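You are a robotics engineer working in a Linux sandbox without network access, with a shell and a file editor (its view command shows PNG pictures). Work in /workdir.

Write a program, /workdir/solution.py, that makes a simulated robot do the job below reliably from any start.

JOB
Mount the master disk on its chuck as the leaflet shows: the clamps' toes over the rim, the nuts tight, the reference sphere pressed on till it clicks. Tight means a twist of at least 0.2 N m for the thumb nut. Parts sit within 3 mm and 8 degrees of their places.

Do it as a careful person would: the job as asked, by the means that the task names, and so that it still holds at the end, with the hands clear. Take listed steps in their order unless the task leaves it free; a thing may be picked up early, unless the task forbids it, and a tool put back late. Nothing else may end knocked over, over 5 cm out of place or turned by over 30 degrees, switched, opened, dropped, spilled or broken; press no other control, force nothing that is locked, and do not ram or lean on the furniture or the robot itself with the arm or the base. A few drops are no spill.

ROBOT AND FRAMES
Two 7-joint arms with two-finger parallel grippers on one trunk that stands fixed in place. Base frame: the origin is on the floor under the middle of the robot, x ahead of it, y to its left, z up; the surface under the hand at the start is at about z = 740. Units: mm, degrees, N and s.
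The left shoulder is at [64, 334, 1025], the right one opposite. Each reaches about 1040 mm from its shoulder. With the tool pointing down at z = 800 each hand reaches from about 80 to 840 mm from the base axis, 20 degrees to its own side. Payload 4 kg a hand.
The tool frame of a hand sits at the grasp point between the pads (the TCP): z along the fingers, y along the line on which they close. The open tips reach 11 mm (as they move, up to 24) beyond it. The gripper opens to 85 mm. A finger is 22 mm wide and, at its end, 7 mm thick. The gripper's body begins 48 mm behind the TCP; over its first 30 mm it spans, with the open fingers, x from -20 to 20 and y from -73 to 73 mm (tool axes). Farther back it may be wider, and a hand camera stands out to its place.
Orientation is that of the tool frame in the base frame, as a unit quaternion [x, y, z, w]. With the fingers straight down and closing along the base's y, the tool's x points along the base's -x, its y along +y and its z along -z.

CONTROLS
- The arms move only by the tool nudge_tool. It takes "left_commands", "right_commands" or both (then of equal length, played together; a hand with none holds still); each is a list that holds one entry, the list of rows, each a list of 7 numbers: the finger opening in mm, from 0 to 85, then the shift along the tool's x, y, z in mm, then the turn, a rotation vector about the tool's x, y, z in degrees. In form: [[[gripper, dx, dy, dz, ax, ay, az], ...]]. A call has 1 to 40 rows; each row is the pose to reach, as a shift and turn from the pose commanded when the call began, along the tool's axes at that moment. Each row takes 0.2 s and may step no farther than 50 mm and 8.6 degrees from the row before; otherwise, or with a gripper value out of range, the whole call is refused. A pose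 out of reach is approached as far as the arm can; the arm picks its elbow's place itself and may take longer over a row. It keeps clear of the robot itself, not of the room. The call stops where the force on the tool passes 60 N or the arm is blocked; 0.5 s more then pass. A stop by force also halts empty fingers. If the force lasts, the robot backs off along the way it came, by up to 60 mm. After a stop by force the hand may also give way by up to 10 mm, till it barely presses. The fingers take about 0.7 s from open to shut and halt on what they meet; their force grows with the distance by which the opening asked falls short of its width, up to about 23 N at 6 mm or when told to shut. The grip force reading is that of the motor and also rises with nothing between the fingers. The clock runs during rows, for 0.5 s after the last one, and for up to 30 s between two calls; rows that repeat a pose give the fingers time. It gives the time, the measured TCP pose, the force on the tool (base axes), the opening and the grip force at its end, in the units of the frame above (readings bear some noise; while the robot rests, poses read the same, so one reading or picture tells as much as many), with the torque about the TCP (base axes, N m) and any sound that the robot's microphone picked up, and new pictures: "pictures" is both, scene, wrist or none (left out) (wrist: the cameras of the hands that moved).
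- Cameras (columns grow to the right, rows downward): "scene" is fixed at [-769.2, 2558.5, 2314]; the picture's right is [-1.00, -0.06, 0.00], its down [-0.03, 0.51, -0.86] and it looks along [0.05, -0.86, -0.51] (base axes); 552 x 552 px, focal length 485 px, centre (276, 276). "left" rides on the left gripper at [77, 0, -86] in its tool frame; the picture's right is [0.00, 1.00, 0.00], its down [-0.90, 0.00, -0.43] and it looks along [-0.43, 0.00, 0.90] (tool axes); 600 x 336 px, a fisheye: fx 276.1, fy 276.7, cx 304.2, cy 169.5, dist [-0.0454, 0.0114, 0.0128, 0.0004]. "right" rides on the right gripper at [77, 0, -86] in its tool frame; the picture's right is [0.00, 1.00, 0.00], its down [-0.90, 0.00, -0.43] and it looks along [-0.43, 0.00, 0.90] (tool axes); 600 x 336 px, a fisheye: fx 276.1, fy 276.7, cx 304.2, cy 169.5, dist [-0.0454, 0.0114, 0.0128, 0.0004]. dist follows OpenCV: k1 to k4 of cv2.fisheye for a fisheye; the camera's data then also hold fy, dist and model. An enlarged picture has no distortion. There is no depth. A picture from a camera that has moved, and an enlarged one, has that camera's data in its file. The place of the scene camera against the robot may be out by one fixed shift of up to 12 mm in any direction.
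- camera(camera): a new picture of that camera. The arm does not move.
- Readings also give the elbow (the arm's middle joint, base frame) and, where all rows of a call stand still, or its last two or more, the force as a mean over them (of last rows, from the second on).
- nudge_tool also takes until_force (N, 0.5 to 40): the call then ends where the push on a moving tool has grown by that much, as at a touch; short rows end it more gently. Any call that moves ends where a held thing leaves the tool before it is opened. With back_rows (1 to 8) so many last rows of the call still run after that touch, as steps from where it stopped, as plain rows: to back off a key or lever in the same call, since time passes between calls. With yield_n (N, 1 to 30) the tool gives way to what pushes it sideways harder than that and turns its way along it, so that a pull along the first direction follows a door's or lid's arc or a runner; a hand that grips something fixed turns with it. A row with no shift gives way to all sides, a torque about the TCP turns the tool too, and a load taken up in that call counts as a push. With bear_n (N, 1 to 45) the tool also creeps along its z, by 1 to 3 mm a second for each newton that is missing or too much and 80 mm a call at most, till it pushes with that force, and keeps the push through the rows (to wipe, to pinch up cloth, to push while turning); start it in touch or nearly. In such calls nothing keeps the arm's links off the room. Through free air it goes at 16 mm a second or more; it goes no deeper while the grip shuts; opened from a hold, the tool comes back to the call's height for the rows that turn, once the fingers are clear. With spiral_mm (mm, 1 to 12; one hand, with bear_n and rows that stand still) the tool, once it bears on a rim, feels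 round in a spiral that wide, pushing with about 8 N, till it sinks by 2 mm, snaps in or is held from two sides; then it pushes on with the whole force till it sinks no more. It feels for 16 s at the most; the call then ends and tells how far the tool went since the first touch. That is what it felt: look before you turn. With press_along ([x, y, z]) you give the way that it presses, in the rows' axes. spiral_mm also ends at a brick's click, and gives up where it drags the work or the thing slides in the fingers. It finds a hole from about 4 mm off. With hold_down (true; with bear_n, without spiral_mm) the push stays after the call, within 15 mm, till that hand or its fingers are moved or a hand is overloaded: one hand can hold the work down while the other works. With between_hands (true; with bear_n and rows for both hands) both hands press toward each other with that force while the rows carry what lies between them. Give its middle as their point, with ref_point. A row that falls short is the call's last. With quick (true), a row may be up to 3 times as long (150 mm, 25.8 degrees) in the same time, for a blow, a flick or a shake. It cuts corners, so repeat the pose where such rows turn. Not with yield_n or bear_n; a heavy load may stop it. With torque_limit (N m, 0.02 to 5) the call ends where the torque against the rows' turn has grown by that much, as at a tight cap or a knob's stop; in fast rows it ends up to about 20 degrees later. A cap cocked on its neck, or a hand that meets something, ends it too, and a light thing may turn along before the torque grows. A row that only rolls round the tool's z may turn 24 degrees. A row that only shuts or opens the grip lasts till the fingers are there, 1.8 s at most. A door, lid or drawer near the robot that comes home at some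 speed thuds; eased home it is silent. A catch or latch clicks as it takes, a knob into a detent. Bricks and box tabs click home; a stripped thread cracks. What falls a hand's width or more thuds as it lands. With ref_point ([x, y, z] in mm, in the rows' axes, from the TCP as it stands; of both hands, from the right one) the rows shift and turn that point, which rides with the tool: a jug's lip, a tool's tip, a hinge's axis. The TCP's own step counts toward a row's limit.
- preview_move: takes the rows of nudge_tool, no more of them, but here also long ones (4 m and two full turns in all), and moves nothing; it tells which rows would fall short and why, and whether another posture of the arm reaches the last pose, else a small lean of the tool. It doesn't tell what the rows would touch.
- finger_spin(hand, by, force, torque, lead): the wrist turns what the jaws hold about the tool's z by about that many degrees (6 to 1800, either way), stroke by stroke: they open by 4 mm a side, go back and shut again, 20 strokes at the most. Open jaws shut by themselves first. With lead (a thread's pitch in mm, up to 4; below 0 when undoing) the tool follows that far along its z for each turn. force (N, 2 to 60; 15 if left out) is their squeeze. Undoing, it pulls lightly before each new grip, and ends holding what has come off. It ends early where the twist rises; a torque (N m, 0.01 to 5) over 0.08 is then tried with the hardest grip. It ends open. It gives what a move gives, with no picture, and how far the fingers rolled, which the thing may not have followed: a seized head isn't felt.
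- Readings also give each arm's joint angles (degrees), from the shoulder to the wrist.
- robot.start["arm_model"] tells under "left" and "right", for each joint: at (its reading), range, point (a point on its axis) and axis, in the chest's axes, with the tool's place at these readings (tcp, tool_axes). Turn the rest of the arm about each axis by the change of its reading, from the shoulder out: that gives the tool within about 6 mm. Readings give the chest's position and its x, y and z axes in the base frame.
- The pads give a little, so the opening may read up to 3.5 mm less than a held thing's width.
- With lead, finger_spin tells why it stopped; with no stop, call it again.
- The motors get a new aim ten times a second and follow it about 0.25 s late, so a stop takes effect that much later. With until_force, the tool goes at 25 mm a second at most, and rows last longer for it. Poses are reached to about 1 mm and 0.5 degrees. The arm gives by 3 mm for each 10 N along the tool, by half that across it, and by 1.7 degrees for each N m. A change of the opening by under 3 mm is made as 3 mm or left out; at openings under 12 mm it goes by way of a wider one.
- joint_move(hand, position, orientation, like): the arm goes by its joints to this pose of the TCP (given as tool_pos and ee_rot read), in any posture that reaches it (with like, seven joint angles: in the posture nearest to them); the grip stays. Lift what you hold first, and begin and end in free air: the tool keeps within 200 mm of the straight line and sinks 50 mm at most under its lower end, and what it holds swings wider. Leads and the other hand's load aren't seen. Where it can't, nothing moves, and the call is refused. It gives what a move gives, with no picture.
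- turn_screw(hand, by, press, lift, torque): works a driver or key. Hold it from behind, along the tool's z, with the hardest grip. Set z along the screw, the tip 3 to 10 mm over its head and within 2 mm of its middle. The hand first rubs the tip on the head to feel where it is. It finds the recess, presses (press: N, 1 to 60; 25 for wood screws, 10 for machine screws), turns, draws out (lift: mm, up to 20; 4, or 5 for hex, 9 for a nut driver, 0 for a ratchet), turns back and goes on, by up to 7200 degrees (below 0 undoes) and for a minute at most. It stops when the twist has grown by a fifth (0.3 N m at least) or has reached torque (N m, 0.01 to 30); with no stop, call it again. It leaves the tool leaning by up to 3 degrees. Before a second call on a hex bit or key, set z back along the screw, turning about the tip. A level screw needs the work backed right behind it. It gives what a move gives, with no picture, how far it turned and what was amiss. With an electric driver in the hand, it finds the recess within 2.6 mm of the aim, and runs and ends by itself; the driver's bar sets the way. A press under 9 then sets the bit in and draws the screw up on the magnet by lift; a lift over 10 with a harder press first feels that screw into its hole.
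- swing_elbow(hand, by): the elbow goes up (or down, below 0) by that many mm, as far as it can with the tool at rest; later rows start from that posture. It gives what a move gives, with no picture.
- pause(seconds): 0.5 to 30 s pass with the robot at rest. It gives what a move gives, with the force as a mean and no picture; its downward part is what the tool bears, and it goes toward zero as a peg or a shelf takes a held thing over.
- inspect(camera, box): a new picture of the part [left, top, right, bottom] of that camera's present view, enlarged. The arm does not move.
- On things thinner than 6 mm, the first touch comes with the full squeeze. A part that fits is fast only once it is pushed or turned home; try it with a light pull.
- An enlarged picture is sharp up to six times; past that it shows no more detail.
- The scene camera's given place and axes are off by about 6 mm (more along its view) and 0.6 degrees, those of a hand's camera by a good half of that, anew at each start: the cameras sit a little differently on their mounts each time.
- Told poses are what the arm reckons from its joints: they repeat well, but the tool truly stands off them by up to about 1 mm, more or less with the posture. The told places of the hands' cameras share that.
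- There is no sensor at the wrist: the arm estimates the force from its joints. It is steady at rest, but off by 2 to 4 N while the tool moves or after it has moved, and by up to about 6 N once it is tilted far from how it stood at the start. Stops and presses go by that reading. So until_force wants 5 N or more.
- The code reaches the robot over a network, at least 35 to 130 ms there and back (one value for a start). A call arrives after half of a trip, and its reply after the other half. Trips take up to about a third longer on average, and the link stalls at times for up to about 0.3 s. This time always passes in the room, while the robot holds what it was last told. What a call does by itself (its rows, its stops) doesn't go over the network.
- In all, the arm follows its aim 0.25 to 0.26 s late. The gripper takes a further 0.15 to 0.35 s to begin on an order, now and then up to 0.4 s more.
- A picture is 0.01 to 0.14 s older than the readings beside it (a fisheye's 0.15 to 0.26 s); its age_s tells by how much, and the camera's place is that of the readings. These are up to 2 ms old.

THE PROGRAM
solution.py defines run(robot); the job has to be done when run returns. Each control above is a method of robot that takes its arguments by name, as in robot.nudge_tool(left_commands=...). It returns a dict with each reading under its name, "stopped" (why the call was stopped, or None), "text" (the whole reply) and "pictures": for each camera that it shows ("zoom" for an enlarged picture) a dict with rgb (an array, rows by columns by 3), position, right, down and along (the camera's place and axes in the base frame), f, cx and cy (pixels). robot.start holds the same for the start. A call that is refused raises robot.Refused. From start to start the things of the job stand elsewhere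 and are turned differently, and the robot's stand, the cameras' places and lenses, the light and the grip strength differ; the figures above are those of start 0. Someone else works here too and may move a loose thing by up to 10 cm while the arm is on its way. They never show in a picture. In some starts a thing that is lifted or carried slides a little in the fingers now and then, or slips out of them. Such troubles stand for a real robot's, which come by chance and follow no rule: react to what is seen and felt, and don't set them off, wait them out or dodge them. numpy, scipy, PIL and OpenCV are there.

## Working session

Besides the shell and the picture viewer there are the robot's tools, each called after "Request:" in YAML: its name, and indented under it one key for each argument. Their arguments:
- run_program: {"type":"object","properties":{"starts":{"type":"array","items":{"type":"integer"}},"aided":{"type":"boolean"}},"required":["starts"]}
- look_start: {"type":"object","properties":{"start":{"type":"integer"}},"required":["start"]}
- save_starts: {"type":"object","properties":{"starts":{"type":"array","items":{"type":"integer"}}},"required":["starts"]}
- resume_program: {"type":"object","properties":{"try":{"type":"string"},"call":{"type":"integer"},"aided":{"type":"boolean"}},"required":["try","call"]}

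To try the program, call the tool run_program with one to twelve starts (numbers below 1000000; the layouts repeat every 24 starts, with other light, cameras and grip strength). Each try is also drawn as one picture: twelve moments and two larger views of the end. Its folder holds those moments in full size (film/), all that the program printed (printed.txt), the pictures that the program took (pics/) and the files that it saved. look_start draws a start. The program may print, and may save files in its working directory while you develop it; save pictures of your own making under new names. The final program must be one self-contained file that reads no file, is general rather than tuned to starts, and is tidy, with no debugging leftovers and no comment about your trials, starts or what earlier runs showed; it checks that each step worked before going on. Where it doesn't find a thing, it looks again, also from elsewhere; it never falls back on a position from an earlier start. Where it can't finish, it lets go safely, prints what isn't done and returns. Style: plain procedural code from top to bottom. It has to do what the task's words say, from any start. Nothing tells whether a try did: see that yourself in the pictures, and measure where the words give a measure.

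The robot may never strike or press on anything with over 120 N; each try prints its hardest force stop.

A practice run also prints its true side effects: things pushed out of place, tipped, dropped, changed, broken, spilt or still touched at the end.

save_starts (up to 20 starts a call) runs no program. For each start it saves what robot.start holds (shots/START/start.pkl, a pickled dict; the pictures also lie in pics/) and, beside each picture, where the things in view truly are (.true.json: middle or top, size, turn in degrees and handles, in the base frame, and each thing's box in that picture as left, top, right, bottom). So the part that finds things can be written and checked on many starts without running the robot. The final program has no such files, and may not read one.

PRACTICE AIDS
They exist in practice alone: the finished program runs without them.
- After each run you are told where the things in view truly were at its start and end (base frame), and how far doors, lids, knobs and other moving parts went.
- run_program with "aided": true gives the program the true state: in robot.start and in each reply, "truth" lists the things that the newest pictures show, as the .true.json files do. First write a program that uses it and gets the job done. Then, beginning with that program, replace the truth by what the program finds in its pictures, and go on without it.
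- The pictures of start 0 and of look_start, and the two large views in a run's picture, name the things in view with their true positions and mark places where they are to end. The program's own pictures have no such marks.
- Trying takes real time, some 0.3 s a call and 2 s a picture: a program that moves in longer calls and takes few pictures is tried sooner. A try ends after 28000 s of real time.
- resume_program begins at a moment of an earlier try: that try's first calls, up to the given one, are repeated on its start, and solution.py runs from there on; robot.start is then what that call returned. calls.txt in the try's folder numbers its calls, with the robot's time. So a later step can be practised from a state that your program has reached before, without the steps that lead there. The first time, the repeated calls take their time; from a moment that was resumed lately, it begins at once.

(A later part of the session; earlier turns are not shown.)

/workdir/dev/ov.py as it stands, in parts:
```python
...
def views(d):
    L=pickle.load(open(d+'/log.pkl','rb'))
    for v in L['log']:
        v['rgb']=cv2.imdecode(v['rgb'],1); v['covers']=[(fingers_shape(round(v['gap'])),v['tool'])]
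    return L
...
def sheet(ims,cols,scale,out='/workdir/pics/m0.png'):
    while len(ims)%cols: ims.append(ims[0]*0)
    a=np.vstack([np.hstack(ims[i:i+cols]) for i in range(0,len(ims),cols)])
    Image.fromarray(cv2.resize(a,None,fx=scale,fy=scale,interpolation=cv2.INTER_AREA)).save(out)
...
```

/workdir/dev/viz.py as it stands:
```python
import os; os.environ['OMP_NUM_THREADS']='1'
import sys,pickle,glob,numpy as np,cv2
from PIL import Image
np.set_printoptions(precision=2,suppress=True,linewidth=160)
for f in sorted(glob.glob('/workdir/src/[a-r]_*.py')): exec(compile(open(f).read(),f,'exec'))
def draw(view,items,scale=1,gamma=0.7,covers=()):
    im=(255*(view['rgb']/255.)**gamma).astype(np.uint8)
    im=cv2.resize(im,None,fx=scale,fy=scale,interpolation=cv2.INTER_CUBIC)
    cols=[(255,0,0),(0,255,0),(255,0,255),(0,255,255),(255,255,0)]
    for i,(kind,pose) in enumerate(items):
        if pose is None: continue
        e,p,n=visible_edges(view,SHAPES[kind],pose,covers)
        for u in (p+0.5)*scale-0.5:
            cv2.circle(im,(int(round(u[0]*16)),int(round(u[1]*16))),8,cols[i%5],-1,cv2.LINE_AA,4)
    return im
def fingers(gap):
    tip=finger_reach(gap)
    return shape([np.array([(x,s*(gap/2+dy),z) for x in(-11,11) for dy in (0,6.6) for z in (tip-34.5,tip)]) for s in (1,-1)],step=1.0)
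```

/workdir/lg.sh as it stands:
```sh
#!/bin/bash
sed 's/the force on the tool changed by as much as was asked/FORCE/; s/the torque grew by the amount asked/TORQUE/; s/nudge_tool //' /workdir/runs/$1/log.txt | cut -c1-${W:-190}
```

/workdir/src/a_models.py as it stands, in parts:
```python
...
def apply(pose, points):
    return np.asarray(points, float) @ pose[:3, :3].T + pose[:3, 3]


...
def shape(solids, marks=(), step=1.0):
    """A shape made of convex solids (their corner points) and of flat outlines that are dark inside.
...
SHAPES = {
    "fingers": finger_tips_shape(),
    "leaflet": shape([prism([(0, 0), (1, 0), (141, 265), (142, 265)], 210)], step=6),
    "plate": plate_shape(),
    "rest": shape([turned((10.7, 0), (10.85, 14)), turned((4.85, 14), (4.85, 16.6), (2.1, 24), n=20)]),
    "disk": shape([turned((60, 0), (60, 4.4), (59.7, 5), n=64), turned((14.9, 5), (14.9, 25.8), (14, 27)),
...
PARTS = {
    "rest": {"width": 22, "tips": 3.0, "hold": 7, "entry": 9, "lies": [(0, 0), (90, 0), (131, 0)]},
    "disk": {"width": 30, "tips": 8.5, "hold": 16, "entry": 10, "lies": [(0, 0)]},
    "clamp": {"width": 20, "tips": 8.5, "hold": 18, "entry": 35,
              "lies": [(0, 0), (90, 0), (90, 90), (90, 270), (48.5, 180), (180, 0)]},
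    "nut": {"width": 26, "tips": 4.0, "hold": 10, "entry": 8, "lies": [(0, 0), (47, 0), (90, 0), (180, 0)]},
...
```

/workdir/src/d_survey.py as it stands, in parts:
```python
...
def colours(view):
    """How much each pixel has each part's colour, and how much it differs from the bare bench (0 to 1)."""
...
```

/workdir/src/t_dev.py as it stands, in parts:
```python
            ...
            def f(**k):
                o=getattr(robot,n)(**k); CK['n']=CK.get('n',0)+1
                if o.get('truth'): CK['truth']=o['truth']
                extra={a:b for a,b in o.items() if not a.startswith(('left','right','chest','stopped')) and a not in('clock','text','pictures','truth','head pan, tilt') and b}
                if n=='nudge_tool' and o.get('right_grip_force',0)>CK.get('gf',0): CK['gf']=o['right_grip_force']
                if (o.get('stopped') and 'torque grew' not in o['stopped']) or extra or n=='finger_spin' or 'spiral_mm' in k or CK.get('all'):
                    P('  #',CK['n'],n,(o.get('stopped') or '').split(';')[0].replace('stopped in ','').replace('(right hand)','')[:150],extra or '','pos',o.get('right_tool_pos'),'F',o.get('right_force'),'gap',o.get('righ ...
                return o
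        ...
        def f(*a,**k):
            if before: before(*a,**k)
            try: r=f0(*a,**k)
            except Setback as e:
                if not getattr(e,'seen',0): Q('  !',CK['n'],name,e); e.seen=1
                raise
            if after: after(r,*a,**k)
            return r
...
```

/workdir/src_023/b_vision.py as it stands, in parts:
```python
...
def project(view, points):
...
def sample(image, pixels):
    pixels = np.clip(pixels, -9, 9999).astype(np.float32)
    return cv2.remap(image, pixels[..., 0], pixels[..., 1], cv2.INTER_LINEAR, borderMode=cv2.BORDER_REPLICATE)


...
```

```bash
cd /workdir; ls runs | tail -4; ./lg.sh 029_start14 | grep -v "lower left\|^ goal\| seat \[\| grip \[" | sed -n '18,200p' | cut -c1-135 | awk '/^CLAMP 4/{skip=1} /^CLAMP 6/{skip=0} !skip' | head -120
```

```text
028_start1
029_start13
029_start14
029_start8
 plan pitch 0 turn 33 w 22 then None score -0.07
 took rest gap 22.1 call 113
 v 27 seated rest True [-0.03, -0.06, 0.22] [-0.01, 0.14, -0.0] 0.95 call 128 t 206.2
REST 2 call 128
 v 28 loose rest [442.54, -365.2, 740.15] (0, [0.0, 0.0, 1.0]) 0.92 spot [442.0, -366.0]
 plan pitch 0 turn 50 w 22 then None score -0.0
 took rest gap 21.8 call 140
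 DROP rest [-82.28, 12.99]
  ! 142 lower_on test drop
 survey 0.0 call 162
  truth {(685, -381, 768): 0, (605, -461, 768): 0, (555, -416, 751): 90}
 v 36 plate again [3.03, 0.31] ([0.6, 0.4, 0.2], np.float64(-0.1)) 0.83
 v 37 seated rest False [-0.0, -0.01, 5.29] [0.02, -0.0, 0.0] 0.04 call 170 t 270.4
 v 38 loose rest [561.76, -426.0, 749.03] (88, [-1.0, 0.01, 0.03]) 0.69 spot [554.0, -422.0]
 plan pitch 0 turn 176 w 26.05 then 88 score -26.6
 v 39 loose rest [550.86, -72.94, 757.83] (116, [0.54, -0.72, -0.43]) 0.59 spot [552.0, -76.0]
 plan pitch 13 turn 63 w 22 then 90 score -5.22
 took rest gap 22.1 call 185
  # 188 row 6 : FORCE  pos [443.0, -495.8, 772.9] F [-1.9, -1.8, 0.9] gap 22.1
  # 189 row 4 : FORCE  pos [443.0, -495.8, 772.9] F [-2.0, -2.0, 0.8] gap 22.1
  # 190 row 4 : FORCE  pos [443.0, -495.8, 772.9] F [-2.0, -1.9, 0.8] gap 22.1
 set down [440.0, -500.0, 740.14] call 192
 v 41 loose rest None None 0.0 spot [440.0, -500.0]
 survey 40 call 215
  truth {(685, -381, 768): 0, (605, -461, 768): 0, (555, -416, 751): 90}
 v 48 plate again [3.03, 2.31] ([0.4, -0.1, 0.0], np.float64(-0.0)) 0.83
 v 49 loose rest [449.5, -490.52, 751.03] (90, [-1.0, 0.0, 0.0]) 0.45 spot [440.0, -500.0]
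 plan pitch -50 turn 44 w 24.0 then 90 score -31.62
 v 50 loose rest [561.69, -426.41, 749.06] (88, [-1.0, 0.01, 0.03]) 0.74 spot [554.0, -422.0]
 plan pitch 0 turn 175 w 26.05 then 88 score -26.79
 v 51 loose rest [775.11, -77.79, 751.04] (90, [-1.0, 0.0, 0.0]) 0.56 spot [764.0, -76.0]
 plan pitch 18 turn 44 w 24.0 then 90 score -19.36
 v 52 loose rest [680.22, -81.85, 751.02] (90, [-1.0, -0.0, 0.0]) 0.54 spot [694.0, -74.0]
 plan pitch 0 turn 67 w 24.01 then 90 score -17.91
 v 53 loose rest [620.83, -73.0, 757.68] (115, [0.54, -0.72, -0.43]) 0.59 spot [624.0, -76.0]
 plan pitch 13 turn 66 w 22 then 90 score -17.87
 took rest gap 22.1 call 242
  # 245 row 5 : FORCE  pos [420.6, -275.9, 773.4] F [-2.1, -1.1, 1.9] gap 22.1
  # 246 row 4 : FORCE  pos [420.6, -275.9, 773.4] F [-2.3, -1.0, 1.8] gap 22.1
  # 247 row 4 : FORCE  pos [420.7, -275.9, 773.4] F [-2.3, -1.1, 1.7] gap 22.1
 set down [420.0, -280.0, 740.14] call 249
 v 55 loose rest [415.51, -286.08, 771.44] (147, [0.51, 0.18, -0.84]) 0.43 spot [420.0, -280.0]
 plan pitch 0 turn 37 w 22 then 147 score -7.05
 v 56 loose rest [561.23, -427.05, 751.0] (90, [-1.0, 0.0, 0.0]) 0.73 spot [554.0, -422.0]
 plan pitch 0 turn 175 w 26.06 then 90 score -26.39
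 v 57 loose rest [759.45, -85.7, 760.67] (135, [0.56, -0.43, -0.71]) 0.5 spot [764.0, -76.0]
 plan pitch 10 turn 47 w 22 then 135 score -30.35
 v 58 loose rest [689.89, -85.93, 765.42] (160, [0.01, 0.34, -0.94]) 0.56 spot [694.0, -74.0]
 plan pitch 0 turn 57 w 22 then 160 score -14.28
 took rest gap 22.1 call 270
  # 274 row 11 : FORCE  pos [420.0, -279.4, 801.9] F [-1.9, -0.9, 0.7] gap 22.1
  # 275 row 5 : FORCE  pos [420.2, -279.2, 801.9] F [-1.8, -1.3, 1.1] gap 22.1
  # 276 row 4 : FORCE  pos [420.3, -279.1, 801.9] F [-1.7, -1.3, 1.0] gap 22.1
  ! 276 set_down the place for the rest isn't free
  # 281 row 8 : FORCE  pos [520.0, -519.5, 768.1] F [-0.8, -0.9, 1.0] gap 22.1
 set down [520.0, -520.0, 740.14] call 283
 survey 0.0 call 304
  truth {(685, -381, 768): 0, (605, -461, 768): 0, (555, -416, 751): 90}
 v 66 plate again [3.03, 0.31] ([0.5, -0.0, 0.1], np.float64(0.0)) 0.83
 v 67 seated rest False [-0.0, -0.0, 5.38] [0.02, -0.01, 0.0] 0.03 call 312 t 581.9
 v 68 loose rest [561.97, -426.19, 748.75] (88, [-1.0, -0.01, 0.03]) 0.74 spot [554.0, -422.0]
 plan pitch 0 turn 86 w 26.05 then 88 score -26.75
 v 69 loose rest [557.68, -235.96, 752.63] (78, [0.12, 0.97, 0.2]) 0.4 spot [564.0, -238.0]
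 plan pitch 0 turn 176 w 22 then 78 score -38.39
 v 70 loose rest [775.23, -76.92, 751.05] (90, [-1.0, 0.0, 0.0]) 0.52 spot [764.0, -74.0]
 plan pitch 18 turn 42 w 24.0 then 90 score -18.0
  # 328 row 14 : FORCE  pos [560.1, -420.5, 778.7] F [-2.4, -1.4, 2.4] gap 36.4
  # 329 row 8 : FORCE  pos [563.6, -421.3, 777.6] F [-3.6, -1.4, 2.5] gap 37.1
  # 330 row 8 : FORCE  pos [564.8, -421.7, 777.2] F [-3.9, -0.6, 4.1] gap 37.7
  ! 330 pick the fingers met something above the rest
 survey 0.0 call 351
  truth {(685, -381, 768): 0, (605, -461, 768): 0, (556, -417, 751): 90}
 v 78 plate again [3.03, 0.31] ([0.3, 0.2, 0.0], np.float64(-0.0)) 0.82
 v 79 seated rest False [0.0, -0.01, -0.79] [0.02, 0.0, 0.0] 0.03 call 359 t 678.7
 v 80 loose rest [562.63, -427.44, 750.99] (90, [-1.0, -0.0, 0.0]) 0.85 spot [556.0, -424.0]
 plan pitch 0 turn 179 w 26.06 then 90 score -26.91
 v 81 loose rest None None 0.0 spot [566.0, -244.0]
 v 82 loose rest [759.33, -86.15, 760.68] (135, [0.56, -0.43, -0.71]) 0.49 spot [766.0, -72.0]
 plan pitch 18 turn 62 w 23.77 then 135 score -31.09
 took rest gap 25.2 call 377
  # 380 row 7 : FORCE  pos [419.5, -400.3, 765.8] F [-0.8, -0.2, 0.7] gap 25.2
 set down [420.0, -400.0, 740.14] call 382
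 v 84 loose rest [422.01, -394.96, 750.98] (90, [-1.0, -0.0, -0.0]) 0.79 spot [420.0, -400.0]
 plan pitch 45 turn 82 w 22 then 0 score -0.13
 took rest gap 22.1 call 395
  # 398 row 7 : FORCE  pos [426.6, -386.5, 766.2] F [-3.3, -2.2, 4.3] gap 22.1
 set down [420.0, -400.0, 740.14] call 400
 v 86 loose rest [420.1, -400.29, 740.15] (0, [0.0, 0.0, 1.0]) 0.92 spot [420.0, -400.0]
 plan pitch 0 turn 56 w 22 then None score -0.02
 took rest gap 21.8 call 412
 v 89 seated rest True [-0.03, 0.05, 0.48] [0.12, -0.01, 0.0] 0.96 call 426 t 814.0
DISK 3 call 426
 v 90 loose disk [629.7, -222.65, 747.26] (0, [-0.0, -0.0, 1.0]) 0.74 spot [632.0, -222.0]
 plan pitch 0 turn 51 w 30 then None score -0.0
 took disk gap 29.9 call 438
 DROP disk [-15.3, 87.73]
  ! 440 lower_on test drop
 survey 0.0 call 460
  truth {(656, -334, 778): 21}
 v 98 plate again [3.03, -3.69] ([0.8, 0.3, 0.0], np.float64(0.0)) 0.77
 v 99 seated disk False [0.03, 0.25, 8.32] [-0.15, -0.05, 0.0] 0.09 call 468 t 883.6
 v 100 loose disk [660.22, -339.28, 760.1] (21, [0.19, -0.31, 0.93]) 0.75 spot [664.0, -336.0]
 plan pitch -5 turn 46 w 30 then None score -0.02
 took disk gap 29.9 call 480
 v 103 seated disk True [0.33, -0.25, -0.13] [-0.1, 0.28, 0.0] 0.87 call 492 t 935.3
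CLAMP 6 call 603
 v 124 loose clamp [508.54, -350.19, 740.15] (0, [0.0, 0.0, 1.0]) 0.89 spot [508.0, -352.0]
 plan pitch 0 turn 234 w 20 then None score -0.91
 took clamp gap 20.1 call 617
 DROP clamp [-104.3, 26.25]
  ! 619 lower_on test drop
 survey 0.0 call 640
  truth {(616, -392, 769): 0, (588, -404, 778): 78, (739, -424, 769): 0}
 v 132 plate again [3.03, -1.69] ([0.6, -0.0, 0.0], np.float64(-0.1)) 0.74
 v 133 seated clamp False [-0.05, -0.13, 3.63] [0.11, -0.1, 0.13] 0.2 call 648 t 1243.0
 v 134 loose clamp [589.63, -402.03, 748.33] (49, [0.75, -0.0, 0.66]) 0.77 spot [590.0, -404.0]
 plan pitch 40 turn 48 w 20 then 49 score -30.29
  ! 655 pick the clamp isn't where it was
 survey 0.0 call 675
  truth {(616, -392, 769): 0, (588, -404, 778): 78, (739, -424, 769): 0}
```

```bash
cd /workdir; f() { ./lg.sh $1 | grep -v "lower left\|^ goal\| seat \[\|FORCE\|plate again\|seated.*False" | awk "/^$2/{p=1} p" | cut -c1-125 | sed 's/loose //; s/ spot.*//' | head -$3; }; f 029_start8 "NUT 7" 62; echo; f 029_start13 "NUT 9" 56
```

```text
NUT 7 call 679
 v 119 nut [508.61, -414.27, 740.01] (0, [0.0, 0.0, 1.0]) 0.95
 plan pitch 0 turn 55 w 26 then None score -0.76
 took nut gap 25.2 call 691
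 DROP nut [66.85, -0.77]
  ! 693 start_thread test drop
 survey 0.0 call 713
  truth {(755, -581, 753): 90, (476, -642, 747): 0, (749, -606, 747): 0}
 v 129 nut [476.0, -641.73, 740.01] (0, [0.0, 0.0, 1.0]) 0.95
 plan pitch 0 turn 52 w 26 then None score -0.75
 took nut gap 25.2 call 733
 v 131 grip [-0.16, -0.06, 27.79] was [-0.11, 0.0, 27.79] tilt [-0.01, -0.09] 0.98 gap 25.2
 strokes 653! 671s 940! 959s 2217! 2233s! 2252s 2379! 2398s 2416s 2416.46
 v 132 seated nut True [-0.02, -0.05, 0.28] [0.12, -0.04, -0.0] 0.79 call 861 t 1702.5
NUT 8 call 861
 v 133 nut [748.46, -606.44, 740.04] (0, [0.0, 0.0, 1.0]) 0.83
 plan pitch -50 turn 247 w 26 then 0 score -23.98
 v 134 nut [761.51, -582.67, 752.82] (90, [-1.0, 0.0, -0.0]) 0.74
 plan pitch -10 turn 188 w 26 then 90 score -39.62
 took nut gap 25.9 call 877
 set down [500.0, -560.0, 740.01] call 883
 v 136 nut [498.78, -559.28, 740.01] (0, [0.0, 0.0, 1.0]) 0.97
 plan pitch 0 turn 57 w 26 then None score -0.77
 took nut gap 25.9 call 895
 v 138 grip [0.8, 0.0, 27.69] was [0.6, 0.0, 27.69] tilt [0.09, -0.16] 0.91 gap 25.9
 strokes 246! 265s 633! 653s 2199! 2217s 2224! 2242s 2254! 2272s 2291s 2290.88
 v 139 seated nut True [0.0, 0.11, 0.1] [-0.28, -0.05, -0.0] 0.79 call 1025 t 2123.9
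NUT 9 call 1025
 v 140 nut [764.19, -584.29, 752.81] (90, [-1.0, -0.0, -0.0]) 0.77
 plan pitch -10 turn 192 w 26 then 90 score -9.23
 took nut gap 25.2 call 1037
 set down [500.0, -560.0, 740.01] call 1042
 v 142 nut [506.31, -553.68, 752.83] (90, [-1.0, 0.0, -0.0]) 0.82
 plan pitch 45 turn 76 w 26 then 0 score -0.1
 took nut gap 25.2 call 1055
 set down [500.0, -560.0, 740.01] call 1061
 v 144 nut [500.0, -560.18, 740.02] (0, [0.0, 0.0, 1.0]) 0.97
 plan pitch 0 turn 57 w 26 then None score -0.77
 took nut gap 25.9 call 1073
 DROP nut [-65.25, -99.52]
  ! 1075 start_thread test drop
  # 1076  {'heard': 'thud, thud, thud'} pos [635.1, -419.9, 841.4] F [-1.0, -0.2, -1.0] gap 49.9
  # 1077  {'heard': 'thud'} pos [635.1, -419.9, 841.4] F [-1.0, -0.2, -1.1] gap 84.8
 survey 0.0 call 1095
  truth {(-241, -226, 7): 0, (747, -354, 790): 0, (623, -288, 790): 0}
 v 154 nut [682.0, -358.79, 786.85] (90, [-1.0, 0.0, 0.0]) 0.38
 plan pitch 0 turn 161 w 26 then 90 score -11.75
 v 155 nut [711.33, -329.57, 794.61] (122, [0.69, 0.48, -0.54]) 0.4
 plan pitch 18 turn 34 w 26 then 122 score -19.25
 v 156 nut [656.55, -314.66, 779.88] (47, [-0.73, 0.0, 0.68]) 0.39
 plan pitch 0 turn 127 w 24.98 then 47 score -26.21
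 v 157 nut [616.26, -330.63, 796.93] (91, [0.91, -0.42, -0.02]) 0.35
 plan pitch 10 turn 132 w 26 then 91 score -9.0
 v 158 nut [620.62, -357.79, 791.88] (105, [-0.89, 0.39, -0.25]) 0.47
 plan pitch 0 turn 171 w 26 then 105 score -10.35
 v 159 nut [654.4, -367.51, 777.85] (13, [0.04, 0.23, 0.97]) 0.43
 plan pitch 0 turn 53 w 26 then 13 score -12.38
 v 160 nut [649.77, -389.01, 793.01] (63, [-0.06, -0.89, 0.46]) 0.37
 plan pitch 0 turn 68 w 27.05 then 63 score -23.71
 v 161 nut [689.99, -378.03, 789.11] (93, [0.07, -1.0, -0.04]) 0.29
  ! 1131 pick the nut isn't where it was
 survey 0.0 call 1152

NUT 9 call 898
 v 132 nut [707.74, -468.6, 755.08] (180, [-0.0, -0.0, -1.0]) 0.76
 plan pitch 0 turn 57 w 26 then 180 score -7.03
 took nut gap 25.7 call 910
 set down [440.0, -620.0, 740.12] call 916
 v 134 nut [439.19, -620.4, 755.07] (180, [0.0, -0.0, -1.0]) 0.77
 plan pitch 0 turn 53 w 26 then 180 score -7.01
 took nut gap 25.4 call 929
 set down [440.0, -620.0, 740.12] call 935
 v 136 nut [439.09, -620.6, 755.07] (180, [0.0, -0.0, -1.0]) 0.78
 plan pitch 0 turn 52 w 26 then 180 score -7.01
 took nut gap 25.7 call 948
 set down [440.0, -620.0, 740.12] call 954
 v 138 nut [438.46, -620.97, 736.46] (1, [-0.01, 0.02, 1.0]) 0.74
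 plan pitch 0 turn 52 w 26 then None score -0.75
 took nut gap 26.1 call 967
 DROP nut [-96.49, -159.9]
  ! 969 start_thread test drop
 survey 0.0 call 989
  truth {(544, -314, 790): 0, (666, -383, 790): 0, (486, -576, 747): 180}
 v 148 nut [485.55, -576.31, 755.07] (180, [0.0, -0.0, -1.0]) 0.79
 plan pitch 0 turn 90 w 26 then 180 score -9.49
 took nut gap 25.7 call 1009
 set down [600.0, -600.0, 740.12] call 1015
 v 150 nut [599.07, -601.07, 755.07] (180, [0.0, -0.0, -1.0]) 0.75
 plan pitch 0 turn 57 w 26 then 180 score -7.03
 took nut gap 25.4 call 1028
 set down [600.0, -600.0, 740.12] call 1034
 v 152 nut [600.06, -601.04, 755.07] (180, [0.0, -0.0, -1.0]) 0.8
 plan pitch 0 turn 56 w 26 then 180 score -7.02
 took nut gap 26.1 call 1047
 set down [600.0, -600.0, 740.12] call 1053
 v 154 nut [599.3, -601.53, 755.07] (180, [0.0, -0.0, -1.0]) 0.78
 plan pitch 0 turn 56 w 26 then 180 score -7.03
 took nut gap 25.7 call 1066
 set down [600.0, -600.0, 740.12] call 1072
 v 156 nut [599.9, -600.09, 755.07] (180, [0.0, -0.0, -1.0]) 0.78
 plan pitch 0 turn 56 w 26 then 180 score -7.03
 took nut gap 25.7 call 1085
 set down [600.0, -600.0, 740.12] call 1091
 v 158 nut [600.28, -600.89, 755.07] (180, [0.0, -0.0, -1.0]) 0.77
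 plan pitch 0 turn 56 w 26 then 180 score -7.02
 took nut gap 26.1 call 1104
 set down [600.0, -600.0, 740.12] call 1110
 v 160 nut [599.72, -600.94, 755.06] (180, [0.0, -0.0, -1.0]) 0.77
 plan pitch 0 turn 56 w 26 then 180 score -7.02
 took nut gap 25.4 call 1123
 set down [600.0, -600.0, 740.12] call 1129
 v 162 nut [599.18, -600.21, 755.07] (180, [0.0, -0.0, -1.0]) 0.76
 plan pitch 0 turn 56 w 26 then 180 score -7.02
 took nut gap 25.7 call 1142
 set down [600.0, -600.0, 740.12] call 1148
  ! 1148 fetch the nut can't be taken upright
 survey 0.0 call 1169
  truth {(544, -314, 790): 0, (666, -383, 790): 0, (600, -601, 747): 180}
 v 172 nut [600.12, -600.91, 755.07] (180, [0.0, 0.0, -1.0]) 0.78
```

```bash
cd /workdir; cat > dev/q3.py <<'E'
exec(open('/workdir/dev/ov.py').read().split("if __name__")[0])
ims=[]
for r,ids in (('14',(39,38,134,135)),('13',(134,)),('8',(158,))):
    L=views('/workdir/runs/029_start'+r)
    for i in ids:
        v=L['log'][i]; ims.append(np.ascontiguousarray((255*(v['rgb']/255.)**.8).astype(np.uint8)[100:500,100:500]))
sheet(ims,3,.85)
# tint statistics
def tint(v,kind,pose):
    body=SHAPES[kind]["solids"][0]; return sample(colours(v)[kind],project(v,apply(pose,0.6*body+0.4*body.mean(0)))[None]).mean()
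for r in ('14','13','8'):
    L=views('/workdir/runs/029_start'+r); o={}
    for v in L['log']:
        if v['held'] or not v['fits'] or v['fits'][0][0]=='plate' or v['rgb'].shape[0]!=600: continue
        k,p,sup,_=max(v['fits'],key=lambda f:f[2])
        if k in PARTS and sup>0.45: o.setdefault(k+('*' if k=='rest' and p[1,3]>-110 else ''),[]).append(tint(v,k,p))
    print(r,{k:np.percentile(x,[0,10,50,100]).round(2).tolist() for k,x in o.items()})
E
python3 dev/q3.py
```

```text
14 {'rest': [0.03, 0.64, 0.93, 1.0], 'rest*': [0.77, 0.82, 0.94, 0.98], 'disk': [0.82, 0.83, 0.88, 0.91], 'clamp': [0.75, 0.82, 1.0, 1.0]}
13 {'rest': [0.87, 0.95, 1.0, 1.0], 'disk': [0.99, 1.0, 1.0, 1.0], 'clamp': [0.76, 0.83, 0.96, 1.0], 'nut': [1.0, 1.0, 1.0, 1.0]}
8 {'rest': [0.52, 0.8, 1.0, 1.0], 'disk': [1.0, 1.0, 1.0, 1.0], 'clamp': [0.62, 0.68, 0.93, 1.0], 'nut': [0.22, 0.72, 1.0, 1.0]}
```

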